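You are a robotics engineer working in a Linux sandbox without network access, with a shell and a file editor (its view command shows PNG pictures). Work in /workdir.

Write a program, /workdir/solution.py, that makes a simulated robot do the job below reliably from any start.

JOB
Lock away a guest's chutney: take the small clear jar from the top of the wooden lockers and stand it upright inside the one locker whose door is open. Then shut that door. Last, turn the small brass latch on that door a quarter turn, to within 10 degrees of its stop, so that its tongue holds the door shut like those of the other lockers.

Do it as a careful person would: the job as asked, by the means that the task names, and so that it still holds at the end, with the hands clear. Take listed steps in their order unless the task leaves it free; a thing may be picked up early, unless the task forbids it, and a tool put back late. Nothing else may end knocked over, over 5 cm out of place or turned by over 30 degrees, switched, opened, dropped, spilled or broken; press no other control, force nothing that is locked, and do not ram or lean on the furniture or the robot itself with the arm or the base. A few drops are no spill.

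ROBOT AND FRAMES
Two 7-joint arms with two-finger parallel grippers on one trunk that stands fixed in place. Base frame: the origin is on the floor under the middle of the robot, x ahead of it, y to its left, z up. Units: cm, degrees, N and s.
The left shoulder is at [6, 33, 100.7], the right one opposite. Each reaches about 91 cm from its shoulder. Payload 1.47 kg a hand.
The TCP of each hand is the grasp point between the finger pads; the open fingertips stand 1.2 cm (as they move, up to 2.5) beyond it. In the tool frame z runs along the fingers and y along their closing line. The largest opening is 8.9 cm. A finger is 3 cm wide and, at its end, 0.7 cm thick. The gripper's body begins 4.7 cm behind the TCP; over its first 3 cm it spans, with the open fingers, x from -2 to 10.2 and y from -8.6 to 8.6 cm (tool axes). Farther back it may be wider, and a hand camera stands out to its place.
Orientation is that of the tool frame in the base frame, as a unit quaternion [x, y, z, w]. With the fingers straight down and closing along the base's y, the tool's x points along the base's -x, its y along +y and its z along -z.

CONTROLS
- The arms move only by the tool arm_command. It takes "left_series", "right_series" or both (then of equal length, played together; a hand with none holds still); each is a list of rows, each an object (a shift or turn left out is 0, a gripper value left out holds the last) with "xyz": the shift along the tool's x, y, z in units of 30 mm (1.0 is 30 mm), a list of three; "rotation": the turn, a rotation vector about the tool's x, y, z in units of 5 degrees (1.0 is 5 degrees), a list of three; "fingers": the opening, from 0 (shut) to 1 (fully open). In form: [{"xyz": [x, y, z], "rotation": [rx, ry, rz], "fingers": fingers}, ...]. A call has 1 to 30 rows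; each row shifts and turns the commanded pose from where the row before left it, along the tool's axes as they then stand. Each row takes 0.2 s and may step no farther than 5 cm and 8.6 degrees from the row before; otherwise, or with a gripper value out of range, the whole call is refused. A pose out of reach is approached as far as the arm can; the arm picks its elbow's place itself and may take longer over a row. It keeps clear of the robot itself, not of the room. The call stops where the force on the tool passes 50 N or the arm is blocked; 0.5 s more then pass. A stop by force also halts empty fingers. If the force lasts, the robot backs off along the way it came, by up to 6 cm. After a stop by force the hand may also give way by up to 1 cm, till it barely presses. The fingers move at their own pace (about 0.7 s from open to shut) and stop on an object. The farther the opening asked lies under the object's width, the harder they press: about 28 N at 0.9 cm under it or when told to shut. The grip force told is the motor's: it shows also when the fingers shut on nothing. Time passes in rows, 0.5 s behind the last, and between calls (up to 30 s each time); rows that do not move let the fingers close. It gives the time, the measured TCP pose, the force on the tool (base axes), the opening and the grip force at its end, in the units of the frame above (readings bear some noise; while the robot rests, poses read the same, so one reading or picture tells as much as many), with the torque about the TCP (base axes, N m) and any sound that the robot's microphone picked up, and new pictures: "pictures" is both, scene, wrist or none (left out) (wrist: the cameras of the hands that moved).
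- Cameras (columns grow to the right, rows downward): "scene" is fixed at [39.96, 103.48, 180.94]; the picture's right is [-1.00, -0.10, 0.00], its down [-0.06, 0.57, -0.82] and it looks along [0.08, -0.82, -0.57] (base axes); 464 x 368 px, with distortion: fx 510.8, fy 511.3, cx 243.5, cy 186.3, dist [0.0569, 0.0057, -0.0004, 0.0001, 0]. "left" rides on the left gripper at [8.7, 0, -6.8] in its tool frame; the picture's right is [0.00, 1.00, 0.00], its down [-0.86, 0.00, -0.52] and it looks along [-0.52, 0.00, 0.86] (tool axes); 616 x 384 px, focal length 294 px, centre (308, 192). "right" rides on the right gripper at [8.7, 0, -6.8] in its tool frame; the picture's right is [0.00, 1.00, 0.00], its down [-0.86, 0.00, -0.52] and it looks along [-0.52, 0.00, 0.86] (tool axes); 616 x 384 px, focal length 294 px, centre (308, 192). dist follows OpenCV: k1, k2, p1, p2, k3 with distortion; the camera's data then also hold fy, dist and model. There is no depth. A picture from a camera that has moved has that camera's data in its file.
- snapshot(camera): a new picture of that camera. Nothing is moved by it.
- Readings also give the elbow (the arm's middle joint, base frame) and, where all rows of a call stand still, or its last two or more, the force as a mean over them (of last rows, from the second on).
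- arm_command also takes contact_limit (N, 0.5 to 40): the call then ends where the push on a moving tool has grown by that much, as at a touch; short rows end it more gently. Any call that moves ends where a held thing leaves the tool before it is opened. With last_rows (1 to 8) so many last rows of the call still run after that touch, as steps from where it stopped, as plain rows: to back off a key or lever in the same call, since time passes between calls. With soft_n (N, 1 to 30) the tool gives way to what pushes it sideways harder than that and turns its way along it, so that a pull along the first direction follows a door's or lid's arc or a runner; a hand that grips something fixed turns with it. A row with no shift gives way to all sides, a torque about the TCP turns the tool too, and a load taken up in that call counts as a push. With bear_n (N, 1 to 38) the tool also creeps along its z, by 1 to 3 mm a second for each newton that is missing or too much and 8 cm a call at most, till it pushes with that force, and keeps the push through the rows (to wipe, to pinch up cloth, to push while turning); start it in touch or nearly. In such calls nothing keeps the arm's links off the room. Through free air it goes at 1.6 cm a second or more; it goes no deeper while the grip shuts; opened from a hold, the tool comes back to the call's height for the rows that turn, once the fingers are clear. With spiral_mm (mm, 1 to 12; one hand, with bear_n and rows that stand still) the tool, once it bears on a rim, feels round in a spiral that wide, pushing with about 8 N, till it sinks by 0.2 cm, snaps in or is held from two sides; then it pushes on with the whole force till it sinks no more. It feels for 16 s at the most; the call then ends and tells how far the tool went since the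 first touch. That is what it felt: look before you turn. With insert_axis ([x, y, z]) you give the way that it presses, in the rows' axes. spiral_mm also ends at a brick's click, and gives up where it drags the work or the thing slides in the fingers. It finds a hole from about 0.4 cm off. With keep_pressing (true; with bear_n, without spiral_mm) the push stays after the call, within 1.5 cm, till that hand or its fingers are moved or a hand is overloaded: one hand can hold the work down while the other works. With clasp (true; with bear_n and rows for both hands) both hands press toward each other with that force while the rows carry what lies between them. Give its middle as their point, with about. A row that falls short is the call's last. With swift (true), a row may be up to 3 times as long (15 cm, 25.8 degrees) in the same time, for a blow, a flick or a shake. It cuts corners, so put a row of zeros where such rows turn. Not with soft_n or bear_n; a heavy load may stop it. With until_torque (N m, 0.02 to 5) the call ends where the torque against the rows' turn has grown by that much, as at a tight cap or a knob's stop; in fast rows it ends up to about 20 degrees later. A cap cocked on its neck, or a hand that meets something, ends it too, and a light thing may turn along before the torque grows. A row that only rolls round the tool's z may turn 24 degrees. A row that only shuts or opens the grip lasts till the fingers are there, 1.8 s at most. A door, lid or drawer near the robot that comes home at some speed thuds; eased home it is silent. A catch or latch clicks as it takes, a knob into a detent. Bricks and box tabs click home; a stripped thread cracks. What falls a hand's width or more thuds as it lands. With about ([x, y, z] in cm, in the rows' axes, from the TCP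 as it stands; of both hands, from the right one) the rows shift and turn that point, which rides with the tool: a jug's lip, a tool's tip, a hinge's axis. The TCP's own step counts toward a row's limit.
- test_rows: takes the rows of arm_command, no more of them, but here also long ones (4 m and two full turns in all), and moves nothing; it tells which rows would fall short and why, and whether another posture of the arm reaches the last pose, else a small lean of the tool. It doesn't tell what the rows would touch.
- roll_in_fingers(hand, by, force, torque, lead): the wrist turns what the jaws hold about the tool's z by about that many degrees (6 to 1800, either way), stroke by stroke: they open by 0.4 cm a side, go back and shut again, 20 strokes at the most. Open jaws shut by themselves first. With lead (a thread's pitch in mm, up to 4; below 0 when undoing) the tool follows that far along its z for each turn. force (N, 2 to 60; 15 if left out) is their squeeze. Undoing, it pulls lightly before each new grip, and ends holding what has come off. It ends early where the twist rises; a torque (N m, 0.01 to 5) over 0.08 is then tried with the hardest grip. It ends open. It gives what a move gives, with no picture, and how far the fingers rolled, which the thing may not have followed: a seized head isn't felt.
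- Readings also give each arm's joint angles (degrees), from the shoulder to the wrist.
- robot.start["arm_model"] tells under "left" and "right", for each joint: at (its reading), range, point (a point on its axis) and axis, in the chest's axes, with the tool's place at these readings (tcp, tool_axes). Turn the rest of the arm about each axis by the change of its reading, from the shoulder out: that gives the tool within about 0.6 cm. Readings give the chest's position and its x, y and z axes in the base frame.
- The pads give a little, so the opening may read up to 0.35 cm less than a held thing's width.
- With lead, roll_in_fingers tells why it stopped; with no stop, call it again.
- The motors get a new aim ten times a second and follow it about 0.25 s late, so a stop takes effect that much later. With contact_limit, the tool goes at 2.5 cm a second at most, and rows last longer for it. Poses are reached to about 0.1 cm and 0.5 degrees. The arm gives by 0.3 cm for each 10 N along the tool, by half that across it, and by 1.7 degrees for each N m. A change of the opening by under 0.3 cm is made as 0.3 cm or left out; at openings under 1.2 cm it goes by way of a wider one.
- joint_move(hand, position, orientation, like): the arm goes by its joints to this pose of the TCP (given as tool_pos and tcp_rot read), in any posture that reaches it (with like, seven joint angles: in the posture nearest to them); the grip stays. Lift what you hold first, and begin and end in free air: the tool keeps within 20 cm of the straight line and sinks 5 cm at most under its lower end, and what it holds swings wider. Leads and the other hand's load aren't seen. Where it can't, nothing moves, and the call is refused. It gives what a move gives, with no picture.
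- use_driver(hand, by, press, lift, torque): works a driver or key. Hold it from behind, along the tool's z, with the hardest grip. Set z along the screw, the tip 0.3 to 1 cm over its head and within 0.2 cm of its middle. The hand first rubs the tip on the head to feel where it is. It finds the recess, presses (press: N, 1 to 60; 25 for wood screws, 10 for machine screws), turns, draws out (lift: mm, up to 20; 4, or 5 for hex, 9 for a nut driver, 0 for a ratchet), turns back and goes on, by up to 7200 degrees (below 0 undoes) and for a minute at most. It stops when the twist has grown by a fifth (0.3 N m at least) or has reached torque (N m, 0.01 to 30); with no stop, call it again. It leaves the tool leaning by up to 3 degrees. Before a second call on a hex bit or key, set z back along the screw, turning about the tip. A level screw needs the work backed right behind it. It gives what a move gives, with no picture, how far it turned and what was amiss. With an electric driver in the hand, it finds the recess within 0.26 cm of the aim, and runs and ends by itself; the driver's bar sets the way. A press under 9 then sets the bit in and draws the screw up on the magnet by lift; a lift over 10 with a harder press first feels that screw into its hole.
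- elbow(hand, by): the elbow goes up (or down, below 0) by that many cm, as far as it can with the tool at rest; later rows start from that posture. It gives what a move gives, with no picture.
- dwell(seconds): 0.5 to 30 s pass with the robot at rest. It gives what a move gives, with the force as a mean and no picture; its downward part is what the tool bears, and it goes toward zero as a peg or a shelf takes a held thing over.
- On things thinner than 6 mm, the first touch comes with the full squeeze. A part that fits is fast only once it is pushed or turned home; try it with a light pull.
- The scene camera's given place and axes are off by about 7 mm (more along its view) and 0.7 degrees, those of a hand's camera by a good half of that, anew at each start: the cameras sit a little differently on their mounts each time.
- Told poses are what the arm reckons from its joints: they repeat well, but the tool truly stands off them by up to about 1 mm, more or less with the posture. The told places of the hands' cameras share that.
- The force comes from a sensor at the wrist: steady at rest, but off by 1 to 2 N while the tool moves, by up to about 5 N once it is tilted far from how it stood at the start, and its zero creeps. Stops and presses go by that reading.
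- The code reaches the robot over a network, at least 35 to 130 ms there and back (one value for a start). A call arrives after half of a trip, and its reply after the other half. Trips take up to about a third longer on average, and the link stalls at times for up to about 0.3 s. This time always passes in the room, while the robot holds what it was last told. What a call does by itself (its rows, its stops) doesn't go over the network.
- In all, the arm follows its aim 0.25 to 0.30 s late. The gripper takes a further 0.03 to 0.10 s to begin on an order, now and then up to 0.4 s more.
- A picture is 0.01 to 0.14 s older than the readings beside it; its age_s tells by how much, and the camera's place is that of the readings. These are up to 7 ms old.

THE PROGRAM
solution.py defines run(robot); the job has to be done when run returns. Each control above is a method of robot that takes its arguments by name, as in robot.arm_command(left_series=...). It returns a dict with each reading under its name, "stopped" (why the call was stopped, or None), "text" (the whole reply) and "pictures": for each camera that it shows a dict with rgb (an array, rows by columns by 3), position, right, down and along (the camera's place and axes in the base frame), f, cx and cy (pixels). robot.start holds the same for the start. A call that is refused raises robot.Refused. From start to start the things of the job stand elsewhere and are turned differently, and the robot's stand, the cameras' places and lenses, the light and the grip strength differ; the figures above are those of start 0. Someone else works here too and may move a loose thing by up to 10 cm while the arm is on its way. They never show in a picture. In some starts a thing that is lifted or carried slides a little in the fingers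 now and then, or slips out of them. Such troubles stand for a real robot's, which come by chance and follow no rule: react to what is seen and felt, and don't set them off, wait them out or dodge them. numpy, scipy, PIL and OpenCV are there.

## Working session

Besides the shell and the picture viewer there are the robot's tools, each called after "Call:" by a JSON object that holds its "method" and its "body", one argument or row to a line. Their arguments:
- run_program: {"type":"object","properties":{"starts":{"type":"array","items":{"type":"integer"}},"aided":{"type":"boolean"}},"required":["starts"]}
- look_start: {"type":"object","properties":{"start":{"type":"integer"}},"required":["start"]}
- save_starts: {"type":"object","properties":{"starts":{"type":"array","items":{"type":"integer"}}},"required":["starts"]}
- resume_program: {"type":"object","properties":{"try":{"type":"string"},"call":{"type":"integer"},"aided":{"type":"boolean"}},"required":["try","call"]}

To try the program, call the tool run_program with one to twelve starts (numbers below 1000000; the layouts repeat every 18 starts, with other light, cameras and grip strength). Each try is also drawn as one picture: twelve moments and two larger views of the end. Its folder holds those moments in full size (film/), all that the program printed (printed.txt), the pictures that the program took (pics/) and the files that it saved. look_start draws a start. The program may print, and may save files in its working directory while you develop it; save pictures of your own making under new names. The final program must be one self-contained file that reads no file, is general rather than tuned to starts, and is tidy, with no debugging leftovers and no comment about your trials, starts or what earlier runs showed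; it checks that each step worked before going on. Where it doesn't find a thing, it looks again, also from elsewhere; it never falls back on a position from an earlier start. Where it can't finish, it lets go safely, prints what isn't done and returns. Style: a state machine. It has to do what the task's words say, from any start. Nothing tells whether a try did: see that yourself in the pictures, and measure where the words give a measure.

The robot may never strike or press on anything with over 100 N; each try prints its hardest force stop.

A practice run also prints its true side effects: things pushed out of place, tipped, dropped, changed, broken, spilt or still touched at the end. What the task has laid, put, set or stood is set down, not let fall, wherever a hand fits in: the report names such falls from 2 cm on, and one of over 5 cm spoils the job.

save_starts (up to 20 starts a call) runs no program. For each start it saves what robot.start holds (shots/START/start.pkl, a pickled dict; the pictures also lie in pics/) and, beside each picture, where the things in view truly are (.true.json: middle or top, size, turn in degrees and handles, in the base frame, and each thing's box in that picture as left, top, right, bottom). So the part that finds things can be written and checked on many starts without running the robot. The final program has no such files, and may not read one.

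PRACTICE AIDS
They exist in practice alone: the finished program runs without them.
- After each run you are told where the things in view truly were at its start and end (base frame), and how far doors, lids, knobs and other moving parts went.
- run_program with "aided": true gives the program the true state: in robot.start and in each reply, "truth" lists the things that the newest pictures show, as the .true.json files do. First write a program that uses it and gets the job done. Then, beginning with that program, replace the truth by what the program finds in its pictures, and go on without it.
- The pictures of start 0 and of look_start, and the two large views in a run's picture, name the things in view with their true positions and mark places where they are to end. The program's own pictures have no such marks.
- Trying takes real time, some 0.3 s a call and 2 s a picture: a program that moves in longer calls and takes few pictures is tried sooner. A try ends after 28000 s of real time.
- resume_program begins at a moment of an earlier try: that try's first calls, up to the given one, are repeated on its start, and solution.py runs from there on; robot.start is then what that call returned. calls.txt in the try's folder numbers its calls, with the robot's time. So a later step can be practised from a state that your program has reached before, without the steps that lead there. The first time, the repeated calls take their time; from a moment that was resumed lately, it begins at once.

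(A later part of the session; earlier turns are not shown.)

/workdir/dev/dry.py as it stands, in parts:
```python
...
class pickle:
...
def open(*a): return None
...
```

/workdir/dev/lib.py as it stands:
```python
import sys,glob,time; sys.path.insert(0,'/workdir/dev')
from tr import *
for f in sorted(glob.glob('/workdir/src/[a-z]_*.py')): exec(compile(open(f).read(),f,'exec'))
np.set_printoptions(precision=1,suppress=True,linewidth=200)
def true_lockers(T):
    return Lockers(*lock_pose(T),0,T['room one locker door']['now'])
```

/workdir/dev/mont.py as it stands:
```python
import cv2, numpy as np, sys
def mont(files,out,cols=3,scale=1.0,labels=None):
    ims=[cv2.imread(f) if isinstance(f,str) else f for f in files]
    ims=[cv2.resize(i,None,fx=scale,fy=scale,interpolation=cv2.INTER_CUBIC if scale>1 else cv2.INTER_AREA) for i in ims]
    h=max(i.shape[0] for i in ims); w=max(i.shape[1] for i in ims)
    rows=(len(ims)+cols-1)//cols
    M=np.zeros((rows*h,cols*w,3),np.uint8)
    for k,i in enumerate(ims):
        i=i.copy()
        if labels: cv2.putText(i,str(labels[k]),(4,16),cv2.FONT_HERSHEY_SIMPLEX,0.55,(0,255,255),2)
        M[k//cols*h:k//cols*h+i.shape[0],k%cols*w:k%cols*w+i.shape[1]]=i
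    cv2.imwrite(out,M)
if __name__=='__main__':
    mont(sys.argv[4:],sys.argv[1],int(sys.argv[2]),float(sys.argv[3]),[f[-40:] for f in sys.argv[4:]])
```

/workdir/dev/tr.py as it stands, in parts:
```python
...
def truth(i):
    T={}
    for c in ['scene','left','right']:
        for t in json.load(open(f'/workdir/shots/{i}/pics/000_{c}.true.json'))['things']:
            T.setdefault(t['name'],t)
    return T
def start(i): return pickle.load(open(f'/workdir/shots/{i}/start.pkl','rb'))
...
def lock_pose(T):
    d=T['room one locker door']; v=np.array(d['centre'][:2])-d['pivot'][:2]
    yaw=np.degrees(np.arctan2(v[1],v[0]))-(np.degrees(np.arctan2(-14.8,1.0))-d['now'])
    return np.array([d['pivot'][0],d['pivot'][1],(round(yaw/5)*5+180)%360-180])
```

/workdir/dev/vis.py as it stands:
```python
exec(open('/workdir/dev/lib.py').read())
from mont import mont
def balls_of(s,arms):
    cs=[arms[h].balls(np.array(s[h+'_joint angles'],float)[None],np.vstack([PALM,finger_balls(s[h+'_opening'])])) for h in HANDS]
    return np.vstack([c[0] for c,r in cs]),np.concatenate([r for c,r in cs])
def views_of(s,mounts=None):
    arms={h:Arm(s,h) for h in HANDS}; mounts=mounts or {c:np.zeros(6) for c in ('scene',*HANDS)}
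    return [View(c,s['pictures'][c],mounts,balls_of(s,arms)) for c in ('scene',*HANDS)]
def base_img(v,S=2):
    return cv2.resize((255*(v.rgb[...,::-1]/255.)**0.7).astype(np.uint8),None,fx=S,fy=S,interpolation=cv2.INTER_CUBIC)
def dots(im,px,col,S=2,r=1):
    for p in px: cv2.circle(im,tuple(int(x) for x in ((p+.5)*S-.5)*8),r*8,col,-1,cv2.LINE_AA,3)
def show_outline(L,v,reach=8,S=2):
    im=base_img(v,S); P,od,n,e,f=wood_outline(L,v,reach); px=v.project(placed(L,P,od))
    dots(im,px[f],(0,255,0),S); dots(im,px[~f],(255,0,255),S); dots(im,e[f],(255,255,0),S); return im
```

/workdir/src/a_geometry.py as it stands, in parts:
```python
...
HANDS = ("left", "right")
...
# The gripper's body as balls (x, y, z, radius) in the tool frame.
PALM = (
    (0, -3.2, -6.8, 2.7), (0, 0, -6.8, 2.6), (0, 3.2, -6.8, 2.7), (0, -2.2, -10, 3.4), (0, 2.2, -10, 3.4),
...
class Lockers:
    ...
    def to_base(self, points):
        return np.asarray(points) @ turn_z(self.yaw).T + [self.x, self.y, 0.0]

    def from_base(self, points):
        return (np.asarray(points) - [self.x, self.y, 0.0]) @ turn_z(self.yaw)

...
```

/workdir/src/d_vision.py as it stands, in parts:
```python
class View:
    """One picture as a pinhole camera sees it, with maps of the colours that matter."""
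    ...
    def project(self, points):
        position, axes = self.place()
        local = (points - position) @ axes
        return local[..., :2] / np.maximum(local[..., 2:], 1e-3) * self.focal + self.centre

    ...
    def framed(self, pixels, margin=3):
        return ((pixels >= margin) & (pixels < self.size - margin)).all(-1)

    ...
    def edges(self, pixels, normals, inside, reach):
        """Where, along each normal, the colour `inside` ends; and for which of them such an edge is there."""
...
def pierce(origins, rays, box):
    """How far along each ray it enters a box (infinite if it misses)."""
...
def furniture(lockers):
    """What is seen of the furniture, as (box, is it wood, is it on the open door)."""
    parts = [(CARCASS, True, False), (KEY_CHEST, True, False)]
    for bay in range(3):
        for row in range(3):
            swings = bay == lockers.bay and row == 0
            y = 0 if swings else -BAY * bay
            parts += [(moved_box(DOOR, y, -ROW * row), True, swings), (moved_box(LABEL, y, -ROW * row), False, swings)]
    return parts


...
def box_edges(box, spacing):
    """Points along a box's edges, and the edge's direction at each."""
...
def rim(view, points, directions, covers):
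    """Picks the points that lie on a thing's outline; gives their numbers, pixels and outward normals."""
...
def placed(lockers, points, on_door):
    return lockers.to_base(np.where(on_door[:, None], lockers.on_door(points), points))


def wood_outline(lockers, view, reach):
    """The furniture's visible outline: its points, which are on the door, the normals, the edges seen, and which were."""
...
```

```bash
cd /workdir; cat > dev/t.py <<'E'
exec(open('/workdir/dev/vis.py').read())
for i in range(18):
    o=[]
    for j in (i,i+18,i+36):
        T=truth(j);L=true_lockers(T); s=start(j)
        o.append(f"{lock_pose(T)} {L.swing} jar {L.from_base(T['chutney jar']['centre'])[:2]} tin {L.from_base(T['jackfruit tin']['centre'])[:2] if 'jackfruit tin' in T else None}")
    print(i,' | '.join(o) if len(set(o))>1 else o[0]+' same', start(i)['left_tool_pos'],start(i+18)['left_tool_pos'])
T=truth(3);L=true_lockers(T)
for n,t in T.items(): print(n,{k:(np.round(L.from_base(v),2).tolist() if k in('centre','pivot','top','handle') else v) for k,v in t.items() if k not in ('box','name')}) if ('one' in n or 'jar' in n or 'tin' in n or 'lockers' in n or 'chest' in n or 'key' in n) else 0
ims=[]
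for i,c in ((8,'left'),(15,'left'),(6,'right'),(3,'left')):
    a=start(i)['pictures'][c]['rgb'][230:,40:,::-1]; ims.append((255*(a/255.)**.55).astype(np.uint8))
mont(ims,'dev/a.png',1,3)
E
OMP_NUM_THREADS=1 python3 dev/t.py
```

```text
0 [ 81.5   7.6 -45. ] 85.0 jar [ 14.2 -31.5] tin None same [29.0, 13.62, 131.52] [35.97, 15.27, 124.05]
1 [57.2 18.   0. ] 85.0 jar [ 22.6 -24.7] tin [11.2 -9. ] same [33.64, 20.0, 127.32] [28.69, 14.1, 129.26]
2 [57.2 18.   0. ] 85.0 jar [  9.5 -24.8] tin None | [57.2 18.   0. ] 85.0 jar [  9.5 -24.8] tin [14.6 -3. ] | [57.2 18.   0. ] 85.0 jar [  9.5 -24.8] tin [14.6 -3. ] [27.85, 15.82, 130.91] [35.06, 17.45, 126.35]
3 [ 77.9   4.1 -45. ] 85.0 jar [ 13.7 -35.5] tin None same [37.56, 10.97, 124.02] [36.46, 14.27, 123.99]
4 [57.2 18.   0. ] 85.0 jar [  8.9 -30.6] tin [ 14.6 -21.1] same [36.3, 14.67, 124.0] [36.69, 13.69, 124.0]
5 [ 74.4   0.6 -45. ] 85.0 jar [ 11.7 -21.1] tin None same [36.83, 13.32, 123.99] [36.79, 13.42, 124.04]
6 [52.2 13.   0. ] 85.0 jar [ 23.8 -22.1] tin [10.7 -9. ] same [29.36, 12.83, 130.0] [37.62, 10.84, 124.02]
7 [ 77.9  -3.  -45. ] 85.0 jar [ 17.3 -33.2] tin None | [ 77.9  -2.9 -45. ] 85.0 jar [ 17.4 -33.2] tin None | [ 77.9  -2.9 -45. ] 85.0 jar [ 17.4 -33.2] tin None [31.03, 8.0, 124.0] [31.37, 6.62, 128.8]
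8 [52.2 53.   0. ] 85.0 jar [  8.5 -14.6] tin None same [25.36, 38.67, 123.99] [26.08, 29.23, 129.46]
9 [57.2 53.   0. ] 85.0 jar [ 12.9 -31.7] tin [ 7.3 -9. ] | [57.2 53.   0. ] 85.0 jar [ 12.9 -31.7] tin None | [57.2 53.   0. ] 85.0 jar [ 12.9 -31.7] tin [ 7.3 -9. ] [27.11, 28.27, 123.99] [18.25, 26.31, 134.05]
10 [57.2 18.   0. ] 85.0 jar [ 20.  -22.8] tin [14.6 -6.4] same [36.12, 15.19, 124.03] [35.34, 16.83, 124.01]
11 [ 74.4   0.6 -45. ] 85.0 jar [  7.3 -35.3] tin None same [30.79, 8.92, 129.65] [36.18, 15.06, 123.96]
12 [ 53.  -57.2 -90. ] 85.0 jar [ 21.4 -33.2] tin [ 14.6 -22.6] same [38.72, -5.97, 124.01] [31.88, -2.88, 124.02]
13 [57.2 18.   0. ] 85.0 jar [ 14.4 -26.7] tin [ 14.6 -14.1] | [57.2 18.   0. ] 85.0 jar [ 14.4 -26.7] tin None | [57.2 18.   0. ] 85.0 jar [ 14.4 -26.7] tin [ 14.6 -14.1] [28.2, 15.21, 132.27] [29.66, 12.09, 126.78]
14 [57.2 18.   0. ] 85.0 jar [  6.2 -34.6] tin None same [35.6, 16.39, 126.06] [30.28, 10.38, 127.69]
15 [52.2 58.   0. ] 85.0 jar [ 17.4 -36.5] tin None | [52.2 58.   0. ] 85.0 jar [ 17.4 -36.5] tin None | [52.2 58.   0. ] 85.0 jar [ 17.4 -36.5] tin [ 14.6 -22. ] [22.85, 31.85, 128.24] [26.27, 29.07, 130.79]
16 [57.2 18.   0. ] 85.0 jar [ 16.8 -18.2] tin [11.3 -9. ] | [57.2 18.   0. ] 85.0 jar [ 16.8 -18.2] tin [11.3 -9. ] | [57.2 18.   0. ] 85.0 jar [ 16.8 -18.2] tin None [35.18, 17.22, 124.0] [29.0, 13.65, 127.09]
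17 [57.2 18.   0. ] 85.0 jar [24.  -7.2] tin [14.6 -2.6] | [57.2 18.   0. ] 85.0 jar [24.  -7.2] tin None | [57.2 18.   0. ] 85.0 jar [24.  -7.2] tin None [31.88, 22.71, 123.95] [29.15, 13.31, 130.56]
chutney jar {'centre': [13.72, -35.5, 110.5], 'size': [6.2, 6.2, 9.8], 'yaw': 1.0, 'tilt': 0, 'foot_top_z': [105.6, 115.4]}
room one locker {'top': [14.57, -14.99, 73.6], 'size': [20.0, 24.0], 'yaw': -45.0}
room one locker door {'centre': [-14.71, -2.26, 88.8], 'handles': [[58.4, 23.1, 82.5]], 'moves': 'turns', 'axis': [0.0, 0.0, -1.0], 'pivot': [0.0, 0.0, 73.0], 'now': 85.0, 'shut_open': [0.0, 95.0]}
room one locker latch {'centre': [-26.59, -2.69, 92.3], 'handles': [[58.4, 22.5, 92.6]], 'moves': 'turns', 'axis': [-0.64, -0.77, 0.0], 'pivot': [-26.73, -2.4, 92.6], 'now': 90.0, 'shut_open': [0.0, 90.0]}
room eight key {'centre': [19.73, -73.89, 113.4], 'size': [14.0, 3.2, 1.2], 'yaw': -135.0, 'tilt': 0, 'foot_top_z': [112.8, 114.0]}
room one drawer {'centre': [16.9, -53.67, 140.4], 'handles': [[47.1, -41.0, 140.1]], 'moves': 'slides', 'axis': [-0.71, 0.71, 0.0], 'now': 0.0, 'shut_open': [0.0, 8.9]}
room seven key {'centre': [19.73, -53.67, 113.4], 'size': [14.0, 3.2, 1.2], 'yaw': -135.0, 'tilt': 0, 'foot_top_z': [112.8, 114.0]}
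```

View /workdir/dev/a.png

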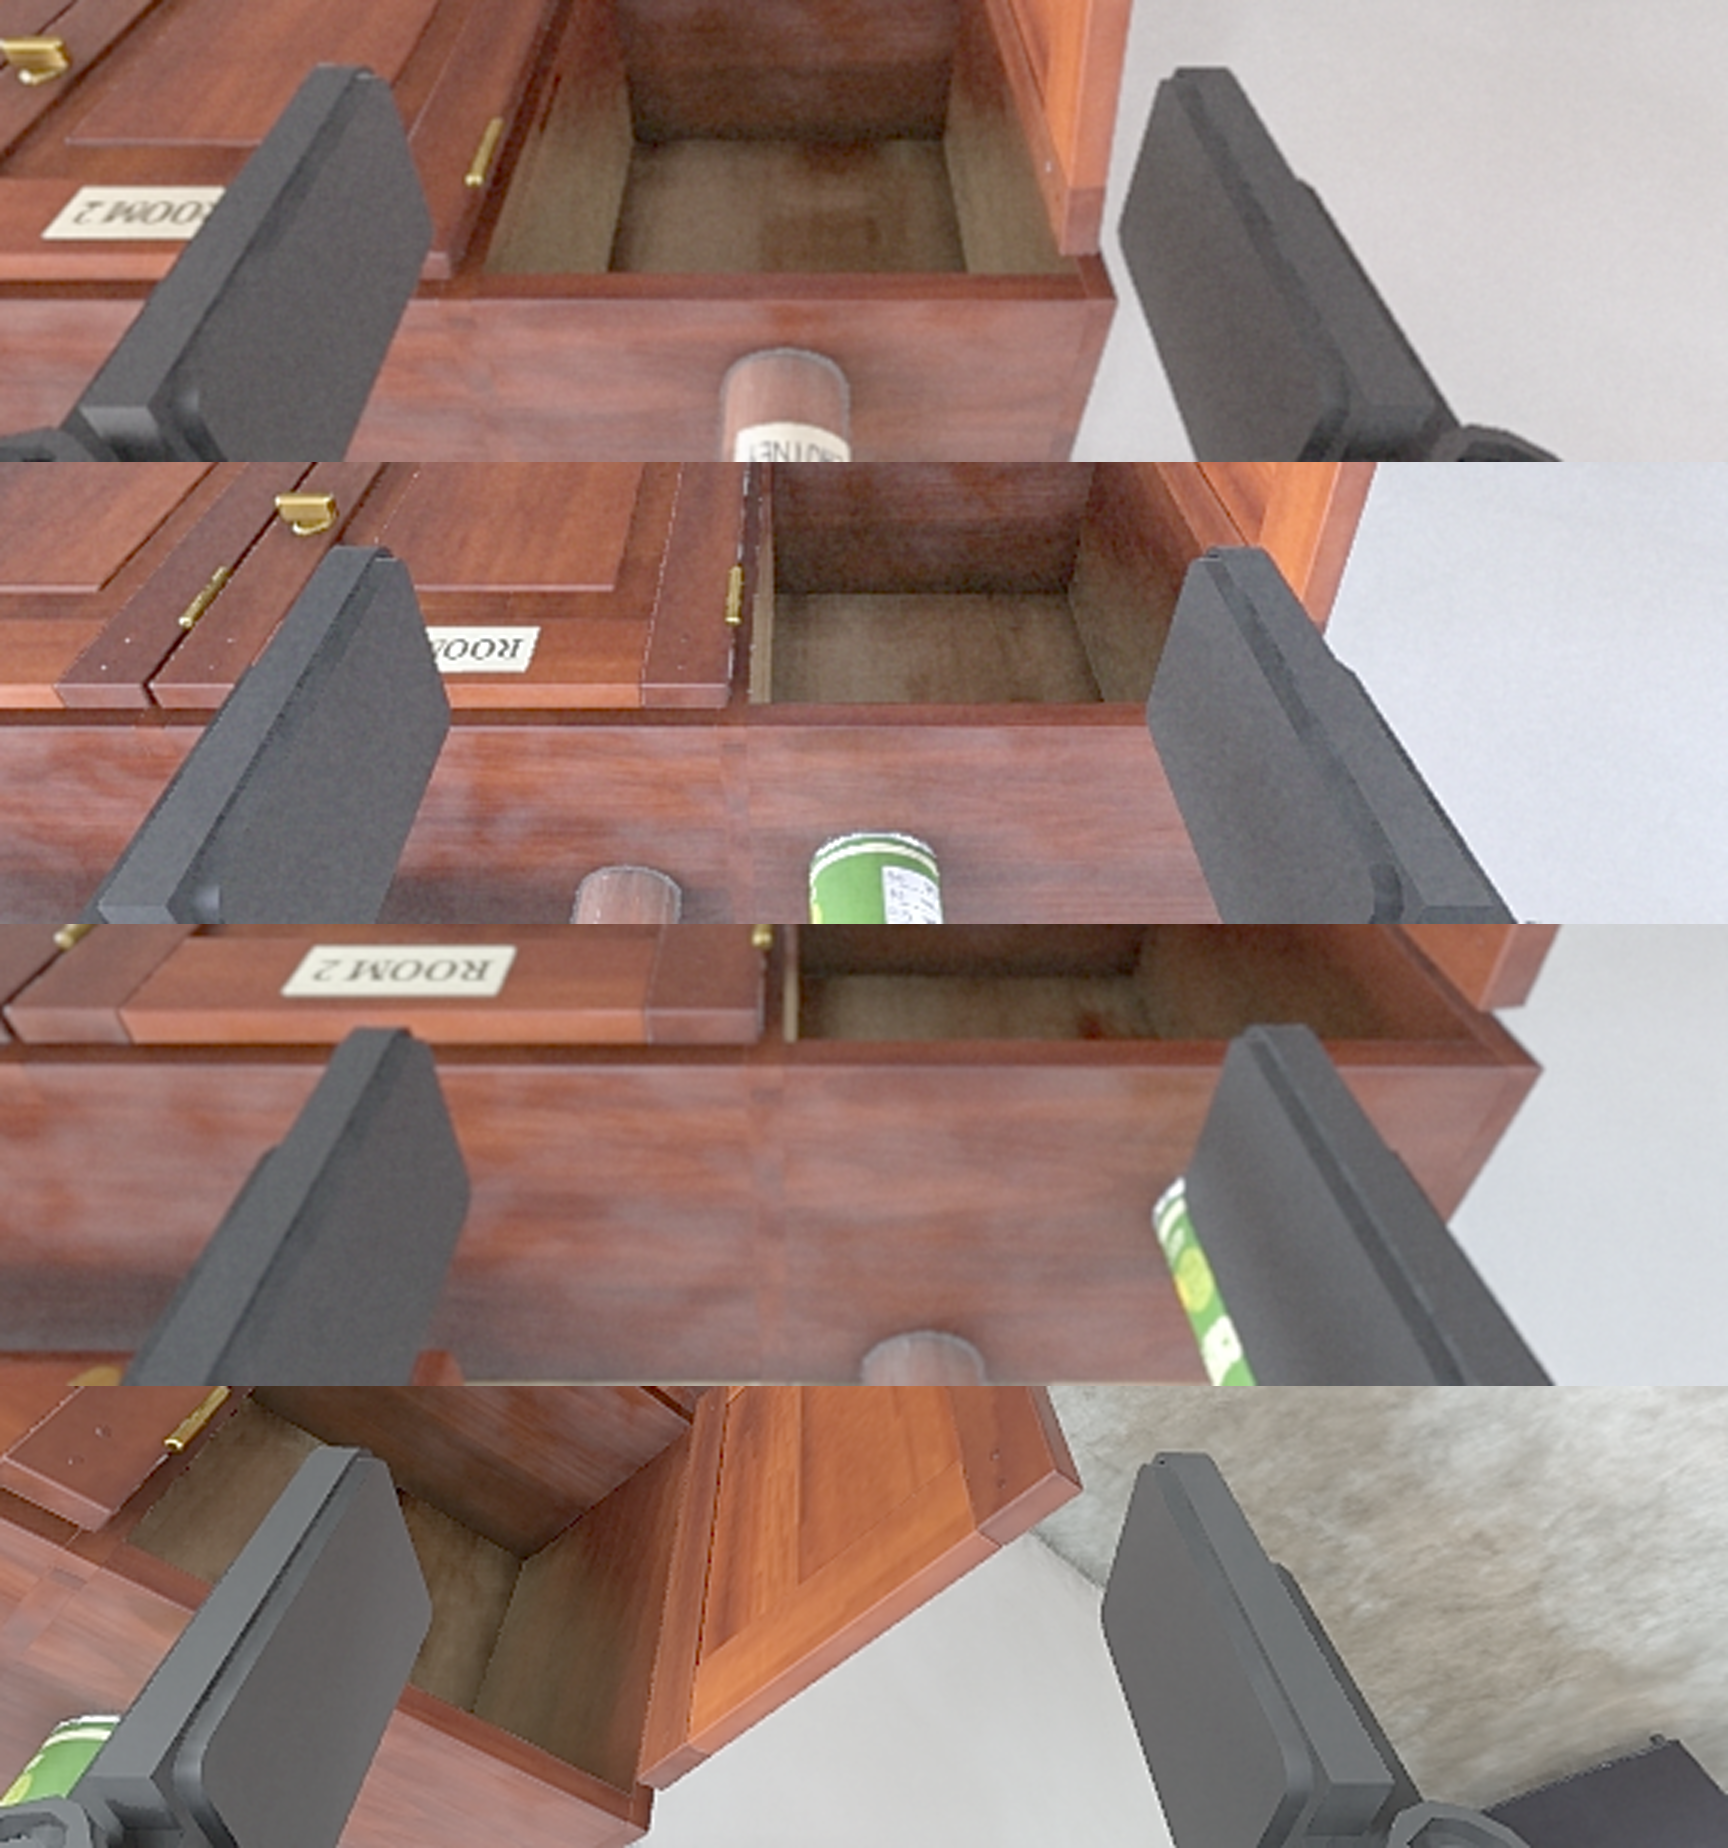

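```bash
cd /workdir; sed -i 's/^PALM = (/FINGER = (-1.5, 1.5, 4.44, 5.15, -4.0, 1.2)\nPALM = (/' src/a_geometry.py
cat >> src/d_vision.py <<'E'


def finger_outline(view, tcp, axes, reach):
    """The outline of the open fingers' ends: its points, the normals, the edges seen, and which were."""
    boxes = FINGER, (*FINGER[:2], -FINGER[3], -FINGER[2], *FINGER[4:])
    points, directions = (np.vstack(part) for part in zip(*(box_edges(box, 0.2) for box in boxes)))
    near_end = points[:, 2] > -1
    points, directions = points[near_end] @ axes.T + tcp, directions[near_end] @ axes.T

    def covers(pixels):
        origin, rays = view.rays(pixels)
        return np.isfinite([pierce((origin - tcp) @ axes, rays @ axes, box) for box in boxes]).any(0)

    chosen, pixels, normals = rim(view, points, directions, covers)
    return points[chosen], normals, *view.edges(pixels, normals, view.black, reach)
E
cat > dev/dims.py <<'E'
exec(open('/workdir/dev/vis.py').read())
names=['CARCASS','KEY_CHEST','DOOR','LABEL','FINGER']
def frac(P,boxes):
    "which box, and fractional coords"
    B=np.array(boxes).reshape(-1,3,2); F=(P[:,None]-B[...,0])/(B[...,1]-B[...,0])
    ok=((F>-1e-6)&(F<1+1e-6)).all(2)&((np.abs(F-.5)>.5-1e-6).sum(2)>=2); k=ok.argmax(1); assert ok.any(1).all()
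    return k,F[np.arange(len(P)),k]
SIG=np.array([[.5]*3+[.45]*3,[.25]*3+[.25]*3,[.25]*3+[.25]*3])
M={i:{c:np.zeros(6) for c in ('scene',*HANDS)} for i in range(54)}
for it,reach in enumerate((16,8,5,4,4)):
    H=np.eye(30)/2.0**2; g=np.zeros(30); back=[]; rms=[]
    for i in range(54):
        s=start(i);L=true_lockers(truth(i))
        for ci,v in enumerate(views_of(s,M[i])):
            P,od,n,e,f=wood_outline(L,v,reach); P,od,n,e=P[f],od[f],n[f],e[f]
            parts=furniture(L); kind=np.array([0,1]+[2,3]*9)
            k=np.zeros(len(P),int);F=np.zeros((len(P),3))
            for flag in (False,True):
                idx=np.array([j for j,p in enumerate(parts) if p[2]==flag]); m=od==flag
                if m.any(): kk,F[m]=frac(P[m],[parts[j][0] for j in idx]); k[m]=kind[idx[kk]]
            W=placed(L,P,od); D=np.stack([placed(L,P+d,od)-W for d in np.eye(3)],1)
            if ci:
                tcp=np.array(s[v.camera+'_tool_pos']);R=Rotation.from_quat(s[v.camera+'_tcp_rot']).as_matrix()
                Q,n2,e2,f=finger_outline(v,tcp,R,reach+4*(it==0)); Q,n2,e2=Q[f],n2[f],e2[f]; q=(Q-tcp)@R; sg=np.sign(q[:,1]); q[:,1]*=sg
                _,F2=frac(q,[FINGER]); D2=np.tile(R.T,(len(Q),1,1)); D2[:,1]*=sg[:,None]
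                W,D,F,k,n,e=np.vstack([W,Q]),np.vstack([D,D2]),np.vstack([F,F2]),np.r_[k,np.full(len(Q),4)],np.vstack([n,n2]),np.vstack([e,e2])
            res=lambda W:((v.project(W)-e)*n).sum(1)
            r=res(W); Jd=np.zeros((len(r),30))
            for a in range(3):
                d=(res(W+.01*D[:,a])-r)/.01; Jd[np.arange(len(r)),6*k+2*a]=d*(1-F[:,a]); Jd[np.arange(len(r)),6*k+2*a+1]=d*F[:,a]
            m=M[i][v.camera]; Jm=np.zeros((len(r),6))
            for a in range(6): m[a]+=.01; Jm[:,a]=(res(W)-r)/.01; m[a]-=.01
            w=1/(1+(r/(reach/4*(1+2*(it==0))))**2)/4; rms.append(np.median(np.abs(r)))
            A=Jm.T@(w[:,None]*Jm)+np.diag(1/SIG[ci]**2); B=Jm.T@(w[:,None]*Jd); b=Jm.T@(w*r)+m/SIG[ci]**2
            H+=Jd.T@(w[:,None]*Jd)-B.T@np.linalg.solve(A,B); g+=Jd.T@(w*r)-B.T@np.linalg.solve(A,b); back.append((m,A,B,b))
    for j in (18,19,4,28): H[j,j]+=1e6
    d=-np.linalg.solve(H,g)
    for m,A,B,b in back: m-=np.linalg.solve(A,b+B@d)
    sd=np.sqrt(np.diag(np.linalg.inv(H))); print('iter',it,np.median(rms))
    for j,nm in enumerate(names):
        globals()[nm]=tuple(np.array(globals()[nm])+d[6*j:6*j+6]); print(' ',nm,np.round(globals()[nm],2).tolist(),np.round(sd[6*j:6*j+6],2).tolist()) if it>2 else 0
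np.set_printoptions(precision=2)
for c in ('scene',*HANDS):
    X=np.array([M[i][c] for i in M]); print(c,'mean',X.mean(0),'sd',X.std(0),'max',np.abs(X).max(0))
pickle.dump(M,open('dev/mounts.pkl','wb'))
E
OMP_NUM_THREADS=1 python3 dev/dims.py
```

```text
iter 0 2.219562426209459
iter 1 0.48209515959024163
iter 2 0.20616915076971787
iter 3 0.17973541840910065
  CARCASS [3.13, 26.27, -90.71, 0.95, 0.0, 105.52] [0.04, 0.03, 0.03, 0.02, 0.0, 0.03]
  KEY_CHEST [13.32, 27.22, -84.59, -43.32, 109.88, 147.36] [0.08, 0.05, 0.04, 0.05, 0.09, 0.15]
  DOOR [0.2, 1.81, -29.6, -0.07, 73.06, 104.55] [0.01, 0.02, 0.01, 0.02, 0.04, 0.03]
  LABEL [-0.05, -0.0, -19.19, -10.51, 100.77, 103.87] [0.0, 0.0, 0.01, 0.01, 0.03, 0.03]
  FINGER [-0.03, 2.51, 3.85, 4.52, -4.0, -0.02] [0.14, 0.1, 0.06, 0.07, 0.0, 0.11]
iter 4 0.1764520108699756
  CARCASS [3.26, 26.28, -90.7, 0.96, 0.0, 105.53] [0.04, 0.03, 0.03, 0.02, 0.0, 0.03]
  KEY_CHEST [13.31, 27.21, -84.59, -43.32, 109.89, 147.35] [0.08, 0.05, 0.04, 0.06, 0.09, 0.15]
  DOOR [0.19, 1.82, -29.6, -0.08, 73.08, 104.55] [0.01, 0.02, 0.01, 0.02, 0.04, 0.03]
  LABEL [-0.05, -0.01, -19.19, -10.51, 100.77, 103.88] [0.0, 0.0, 0.01, 0.01, 0.03, 0.03]
  FINGER [0.05, 2.57, 3.81, 4.48, -4.0, -0.09] [0.14, 0.1, 0.06, 0.07, 0.0, 0.11]
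scene mean [-0.08  0.02 -0.04  0.01  0.17 -0.02] sd [0.5  0.28 0.62 0.35 0.46 0.37] max [1.7  0.72 1.26 0.91 1.54 0.87]
left mean [ 0.01 -0.04 -0.04 -0.11  0.07 -0.01] sd [0.21 0.21 0.47 0.26 0.26 0.21] max [0.6  0.46 1.49 0.56 0.58 0.44]
right mean [-0.03  0.01  0.05 -0.03  0.07  0.06] sd [0.22 0.21 0.42 0.24 0.23 0.23] max [0.46 0.68 1.27 0.56 0.6  0.57]
```

```bash
cd /workdir; sed -i 's/^SIG=.*/SIG=np.array([[.4,.4,.8]+[.4]*3,[.23,.23,.5]+[.25]*3,[.23,.23,.5]+[.25]*3])/; s/for j in (18,19,4,28)/for j in (0,18,19,4,28,26)/' dev/dims.py
sed -i 's/^CARCASS = .*/CARCASS = (2.1, 26.3, -90.7, 0.95, 0.0, TOP_Z)/; s/^KEY_CHEST = .*/KEY_CHEST = (13.3, 27.2, -84.6, -43.3, 109.9, 147.3)/; s/^DOOR = .*/DOOR = (0.15, 1.85, -29.6, -0.1, 73.05, 104.55)/; s/^LABEL = .*/LABEL = (0.05, 0.15, -19.2, -10.5, 100.8, 103.85)/' src/a_geometry.py; sed -i 's/for j in (0,18,19,4,28,26)/for j in (0,19,4,28,26)/' dev/dims.py; OMP_NUM_THREADS=1 python3 dev/dims.py
cat > dev/t.py <<'E'
exec(open('/workdir/dev/vis.py').read())
M=pickle.load(open('dev/mounts.pkl','rb'))
log=pickle.load(open('runs/007_start1/log.pkl','rb')); L=true_lockers(truth(1))
pics=[(k,c,p) for k,(n,a,r) in enumerate(log) for c,p in r.get('pictures',{}).items()]
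print([(k,c) for k,c,p in pics])
def wire(v,L,boxes,S=2):
    im=cv2.resize((255*(v.rgb[...,::-1]/255.)**0.45).astype(np.uint8),None,fx=S,fy=S,interpolation=cv2.INTER_CUBIC)
    for b,col in boxes:
        px=v.project(L.to_base(box_edges(b,1.0)[0])); dots(im,px[v.framed(px)],col,S)
    return im
B=[((2.1,26.3,-90.7,.95,103.8,105.6),(0,255,0)),((2.1,26.3,-29.1,-.85,73.6,103.8),(255,255,0)),((27.2,27.21,-90,60,0,105.6),(0,255,255))]
ims=[wire(View(c,p,M[1],None),L,B,1.5) for k,c,p in pics if (k,c) in ((18,'right'),(39,'right'),(41,'right'),(55,'right'),(0,'left'),(88,'left'))]
mont(ims,'dev/a.png',2)
E
OMP_NUM_THREADS=1 python3 dev/t.py
```

```text
iter 0 2.0318521517328856
iter 1 0.4742631167173359
iter 2 0.22411771863697724
iter 3 0.19674054905771549
  CARCASS [2.11, 26.36, -90.58, 0.92, 0.0, 105.17] [0.0, 0.03, 0.02, 0.01, 0.0, 0.04]
  KEY_CHEST [13.49, 27.15, -84.45, -43.13, 109.69, 147.1] [0.08, 0.05, 0.03, 0.05, 0.09, 0.17]
  DOOR [0.23, 1.82, -29.51, -0.05, 72.75, 104.26] [0.01, 0.02, 0.01, 0.02, 0.05, 0.04]
  LABEL [0.11, 0.14, -19.16, -10.49, 100.3, 103.41] [0.01, 0.0, 0.01, 0.01, 0.03, 0.03]
  FINGER [-1.53, 1.4, 4.44, 5.24, -4.0, 1.38] [0.01, 0.01, 0.0, 0.0, 0.0, 0.03]
iter 4 0.1848029457032651
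  CARCASS [2.11, 26.36, -90.58, 0.92, 0.0, 105.21] [0.0, 0.03, 0.02, 0.01, 0.0, 0.04]
  KEY_CHEST [13.45, 27.16, -84.44, -43.15, 109.73, 147.1] [0.08, 0.04, 0.04, 0.04, 0.09, 0.16]
  DOOR [0.23, 1.82, -29.52, -0.06, 72.79, 104.29] [0.01, 0.02, 0.01, 0.02, 0.05, 0.04]
  LABEL [0.11, 0.14, -19.16, -10.49, 100.34, 103.45] [0.01, 0.0, 0.01, 0.01, 0.03, 0.03]
  FINGER [-1.52, 1.41, 4.44, 5.23, -4.0, 1.34] [0.01, 0.01, 0.0, 0.0, 0.0, 0.03]
scene mean [-0.04  0.    0.23 -0.08  0.12 -0.04] sd [0.34 0.25 0.76 0.35 0.41 0.36] max [1.25 0.72 1.95 0.83 0.94 0.88]
left mean [ 0.01 -0.07  0.3  -0.06  0.08 -0.01] sd [0.25 0.24 0.54 0.26 0.27 0.21] max [0.7  0.56 1.53 0.53 0.62 0.43]
right mean [-0.04 -0.01  0.4   0.03  0.1   0.04] sd [0.26 0.25 0.48 0.25 0.23 0.23] max [0.52 0.81 1.54 0.73 0.6  0.58]
[(0, 'scene'), (0, 'right'), (0, 'left'), (15, 'right'), (17, 'right'), (19, 'right'), (21, 'right'), (23, 'right'), (26, 'right'), (29, 'right'), (30, 'scene'), (33, 'right'), (35, 'right'), (37, 'right'), (42, 'right'), (44, 'right'), (46, 'right'), (47, 'scene'), (58, 'left'), (61, 'scene'), (63, 'scene'), (65, 'scene'), (67, 'scene'), (69, 'scene'), (71, 'scene'), (73, 'scene'), (75, 'left'), (77, 'left'), (78, 'scene'), (90, 'right'), (92, 'right'), (94, 'right'), (96, 'right'), (98, 'right'), (100, 'right'), (102, 'right'), (104, 'right'), (106, 'right'), (108, 'right'), (110, 'right'), (112, 'right'), (114, 'right'), (116, 'right'), (119, 'right'), (120, 'scene')]
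```

View /workdir/dev/a.png

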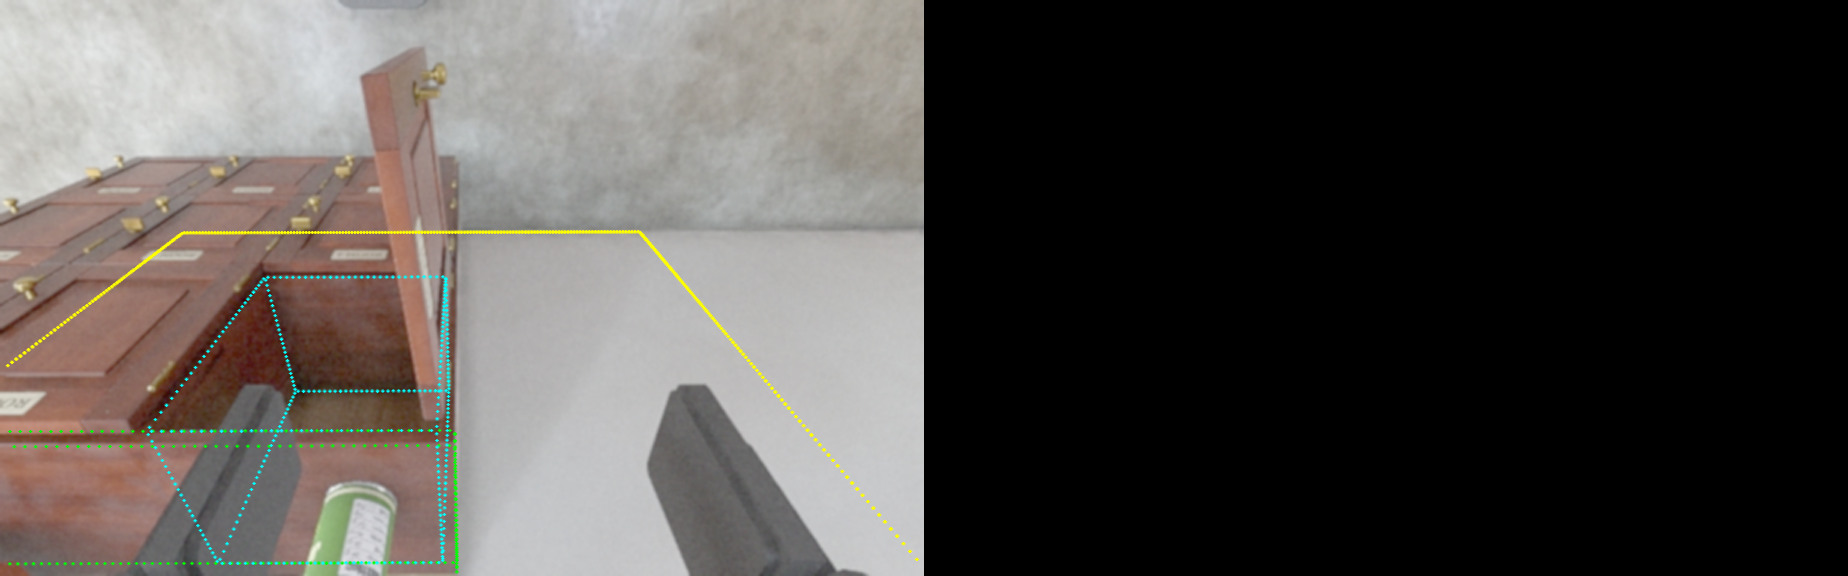

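```bash
cd /workdir; sed -i 's/^CARCASS = .*/CARCASS = (2.1, 26.3, -90.7, 0.95, 8.0, TOP_Z)\nPLINTH = (4.5, 26.3, -90.7, 0.95, 0.0, 8.0)/; s/^FINGER = .*/FINGER = (-1.5, 1.45, 4.44, 5.22, -4.0, 1.2)/' src/a_geometry.py
sed -i 's/parts = \[(CARCASS, True, False), (KEY_CHEST, True, False)\]/parts = [(box, True, False) for box in (CARCASS, KEY_CHEST, PLINTH)]/' src/d_vision.py
sed -i "s/'FINGER'\]/'FINGER','PLINTH']/; s/np.eye(30)/np.eye(36)/; s/np.zeros(30)/np.zeros(36)/; s/len(r),30)/len(r),36)/; s/kind=np.array(\[0,1\]/kind=np.array([0,1,5]/; s/for j in (0,19,4,28,26)/for j in (0,19,4,5,28,26,34,35,31)/" dev/dims.py; OMP_NUM_THREADS=1 python3 dev/dims.py | tail -10
sed -i "s/((18,'right'),(39,'right'),(41,'right'),(55,'right'),(0,'left'),(88,'left'))/((15,'right'),(33,'right'),(35,'right'),(46,'right'))/" dev/t.py; python3 dev/t.py >/dev/null
```

```text
iter 4 0.1681684479117459
  CARCASS [2.1, 26.28, -90.56, 0.89, 8.0, 105.6] [0.0, 0.03, 0.02, 0.01, 0.0, 0.0]
  KEY_CHEST [13.38, 27.15, -84.44, -43.19, 110.06, 147.39] [0.08, 0.05, 0.04, 0.04, 0.08, 0.15]
  DOOR [0.27, 1.85, -29.51, -0.09, 73.16, 104.64] [0.01, 0.02, 0.01, 0.02, 0.04, 0.03]
  LABEL [0.13, 0.14, -19.18, -10.51, 100.71, 103.81] [0.01, 0.0, 0.01, 0.01, 0.02, 0.02]
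  FINGER [-1.47, 1.46, 4.44, 5.22, -4.0, 1.05] [0.01, 0.01, 0.0, 0.0, 0.0, 0.02]
  PLINTH [5.33, 26.3, -90.13, -0.28, 0.0, 8.0] [0.25, 0.0, 0.33, 0.15, 0.0, 0.0]
scene mean [-0.03 -0.03  0.15  0.02  0.12 -0.02] sd [0.37 0.24 0.76 0.35 0.42 0.36] max [1.21 0.68 1.9  0.95 1.21 0.87]
left mean [ 0.02  0.02  0.04 -0.13  0.04 -0.02] sd [0.25 0.24 0.54 0.26 0.27 0.21] max [0.69 0.47 1.55 0.59 0.65 0.42]
right mean [-0.04  0.09  0.13 -0.05  0.1   0.03] sd [0.26 0.25 0.48 0.25 0.22 0.23] max [0.52 0.72 1.3  0.71 0.6  0.56]
```

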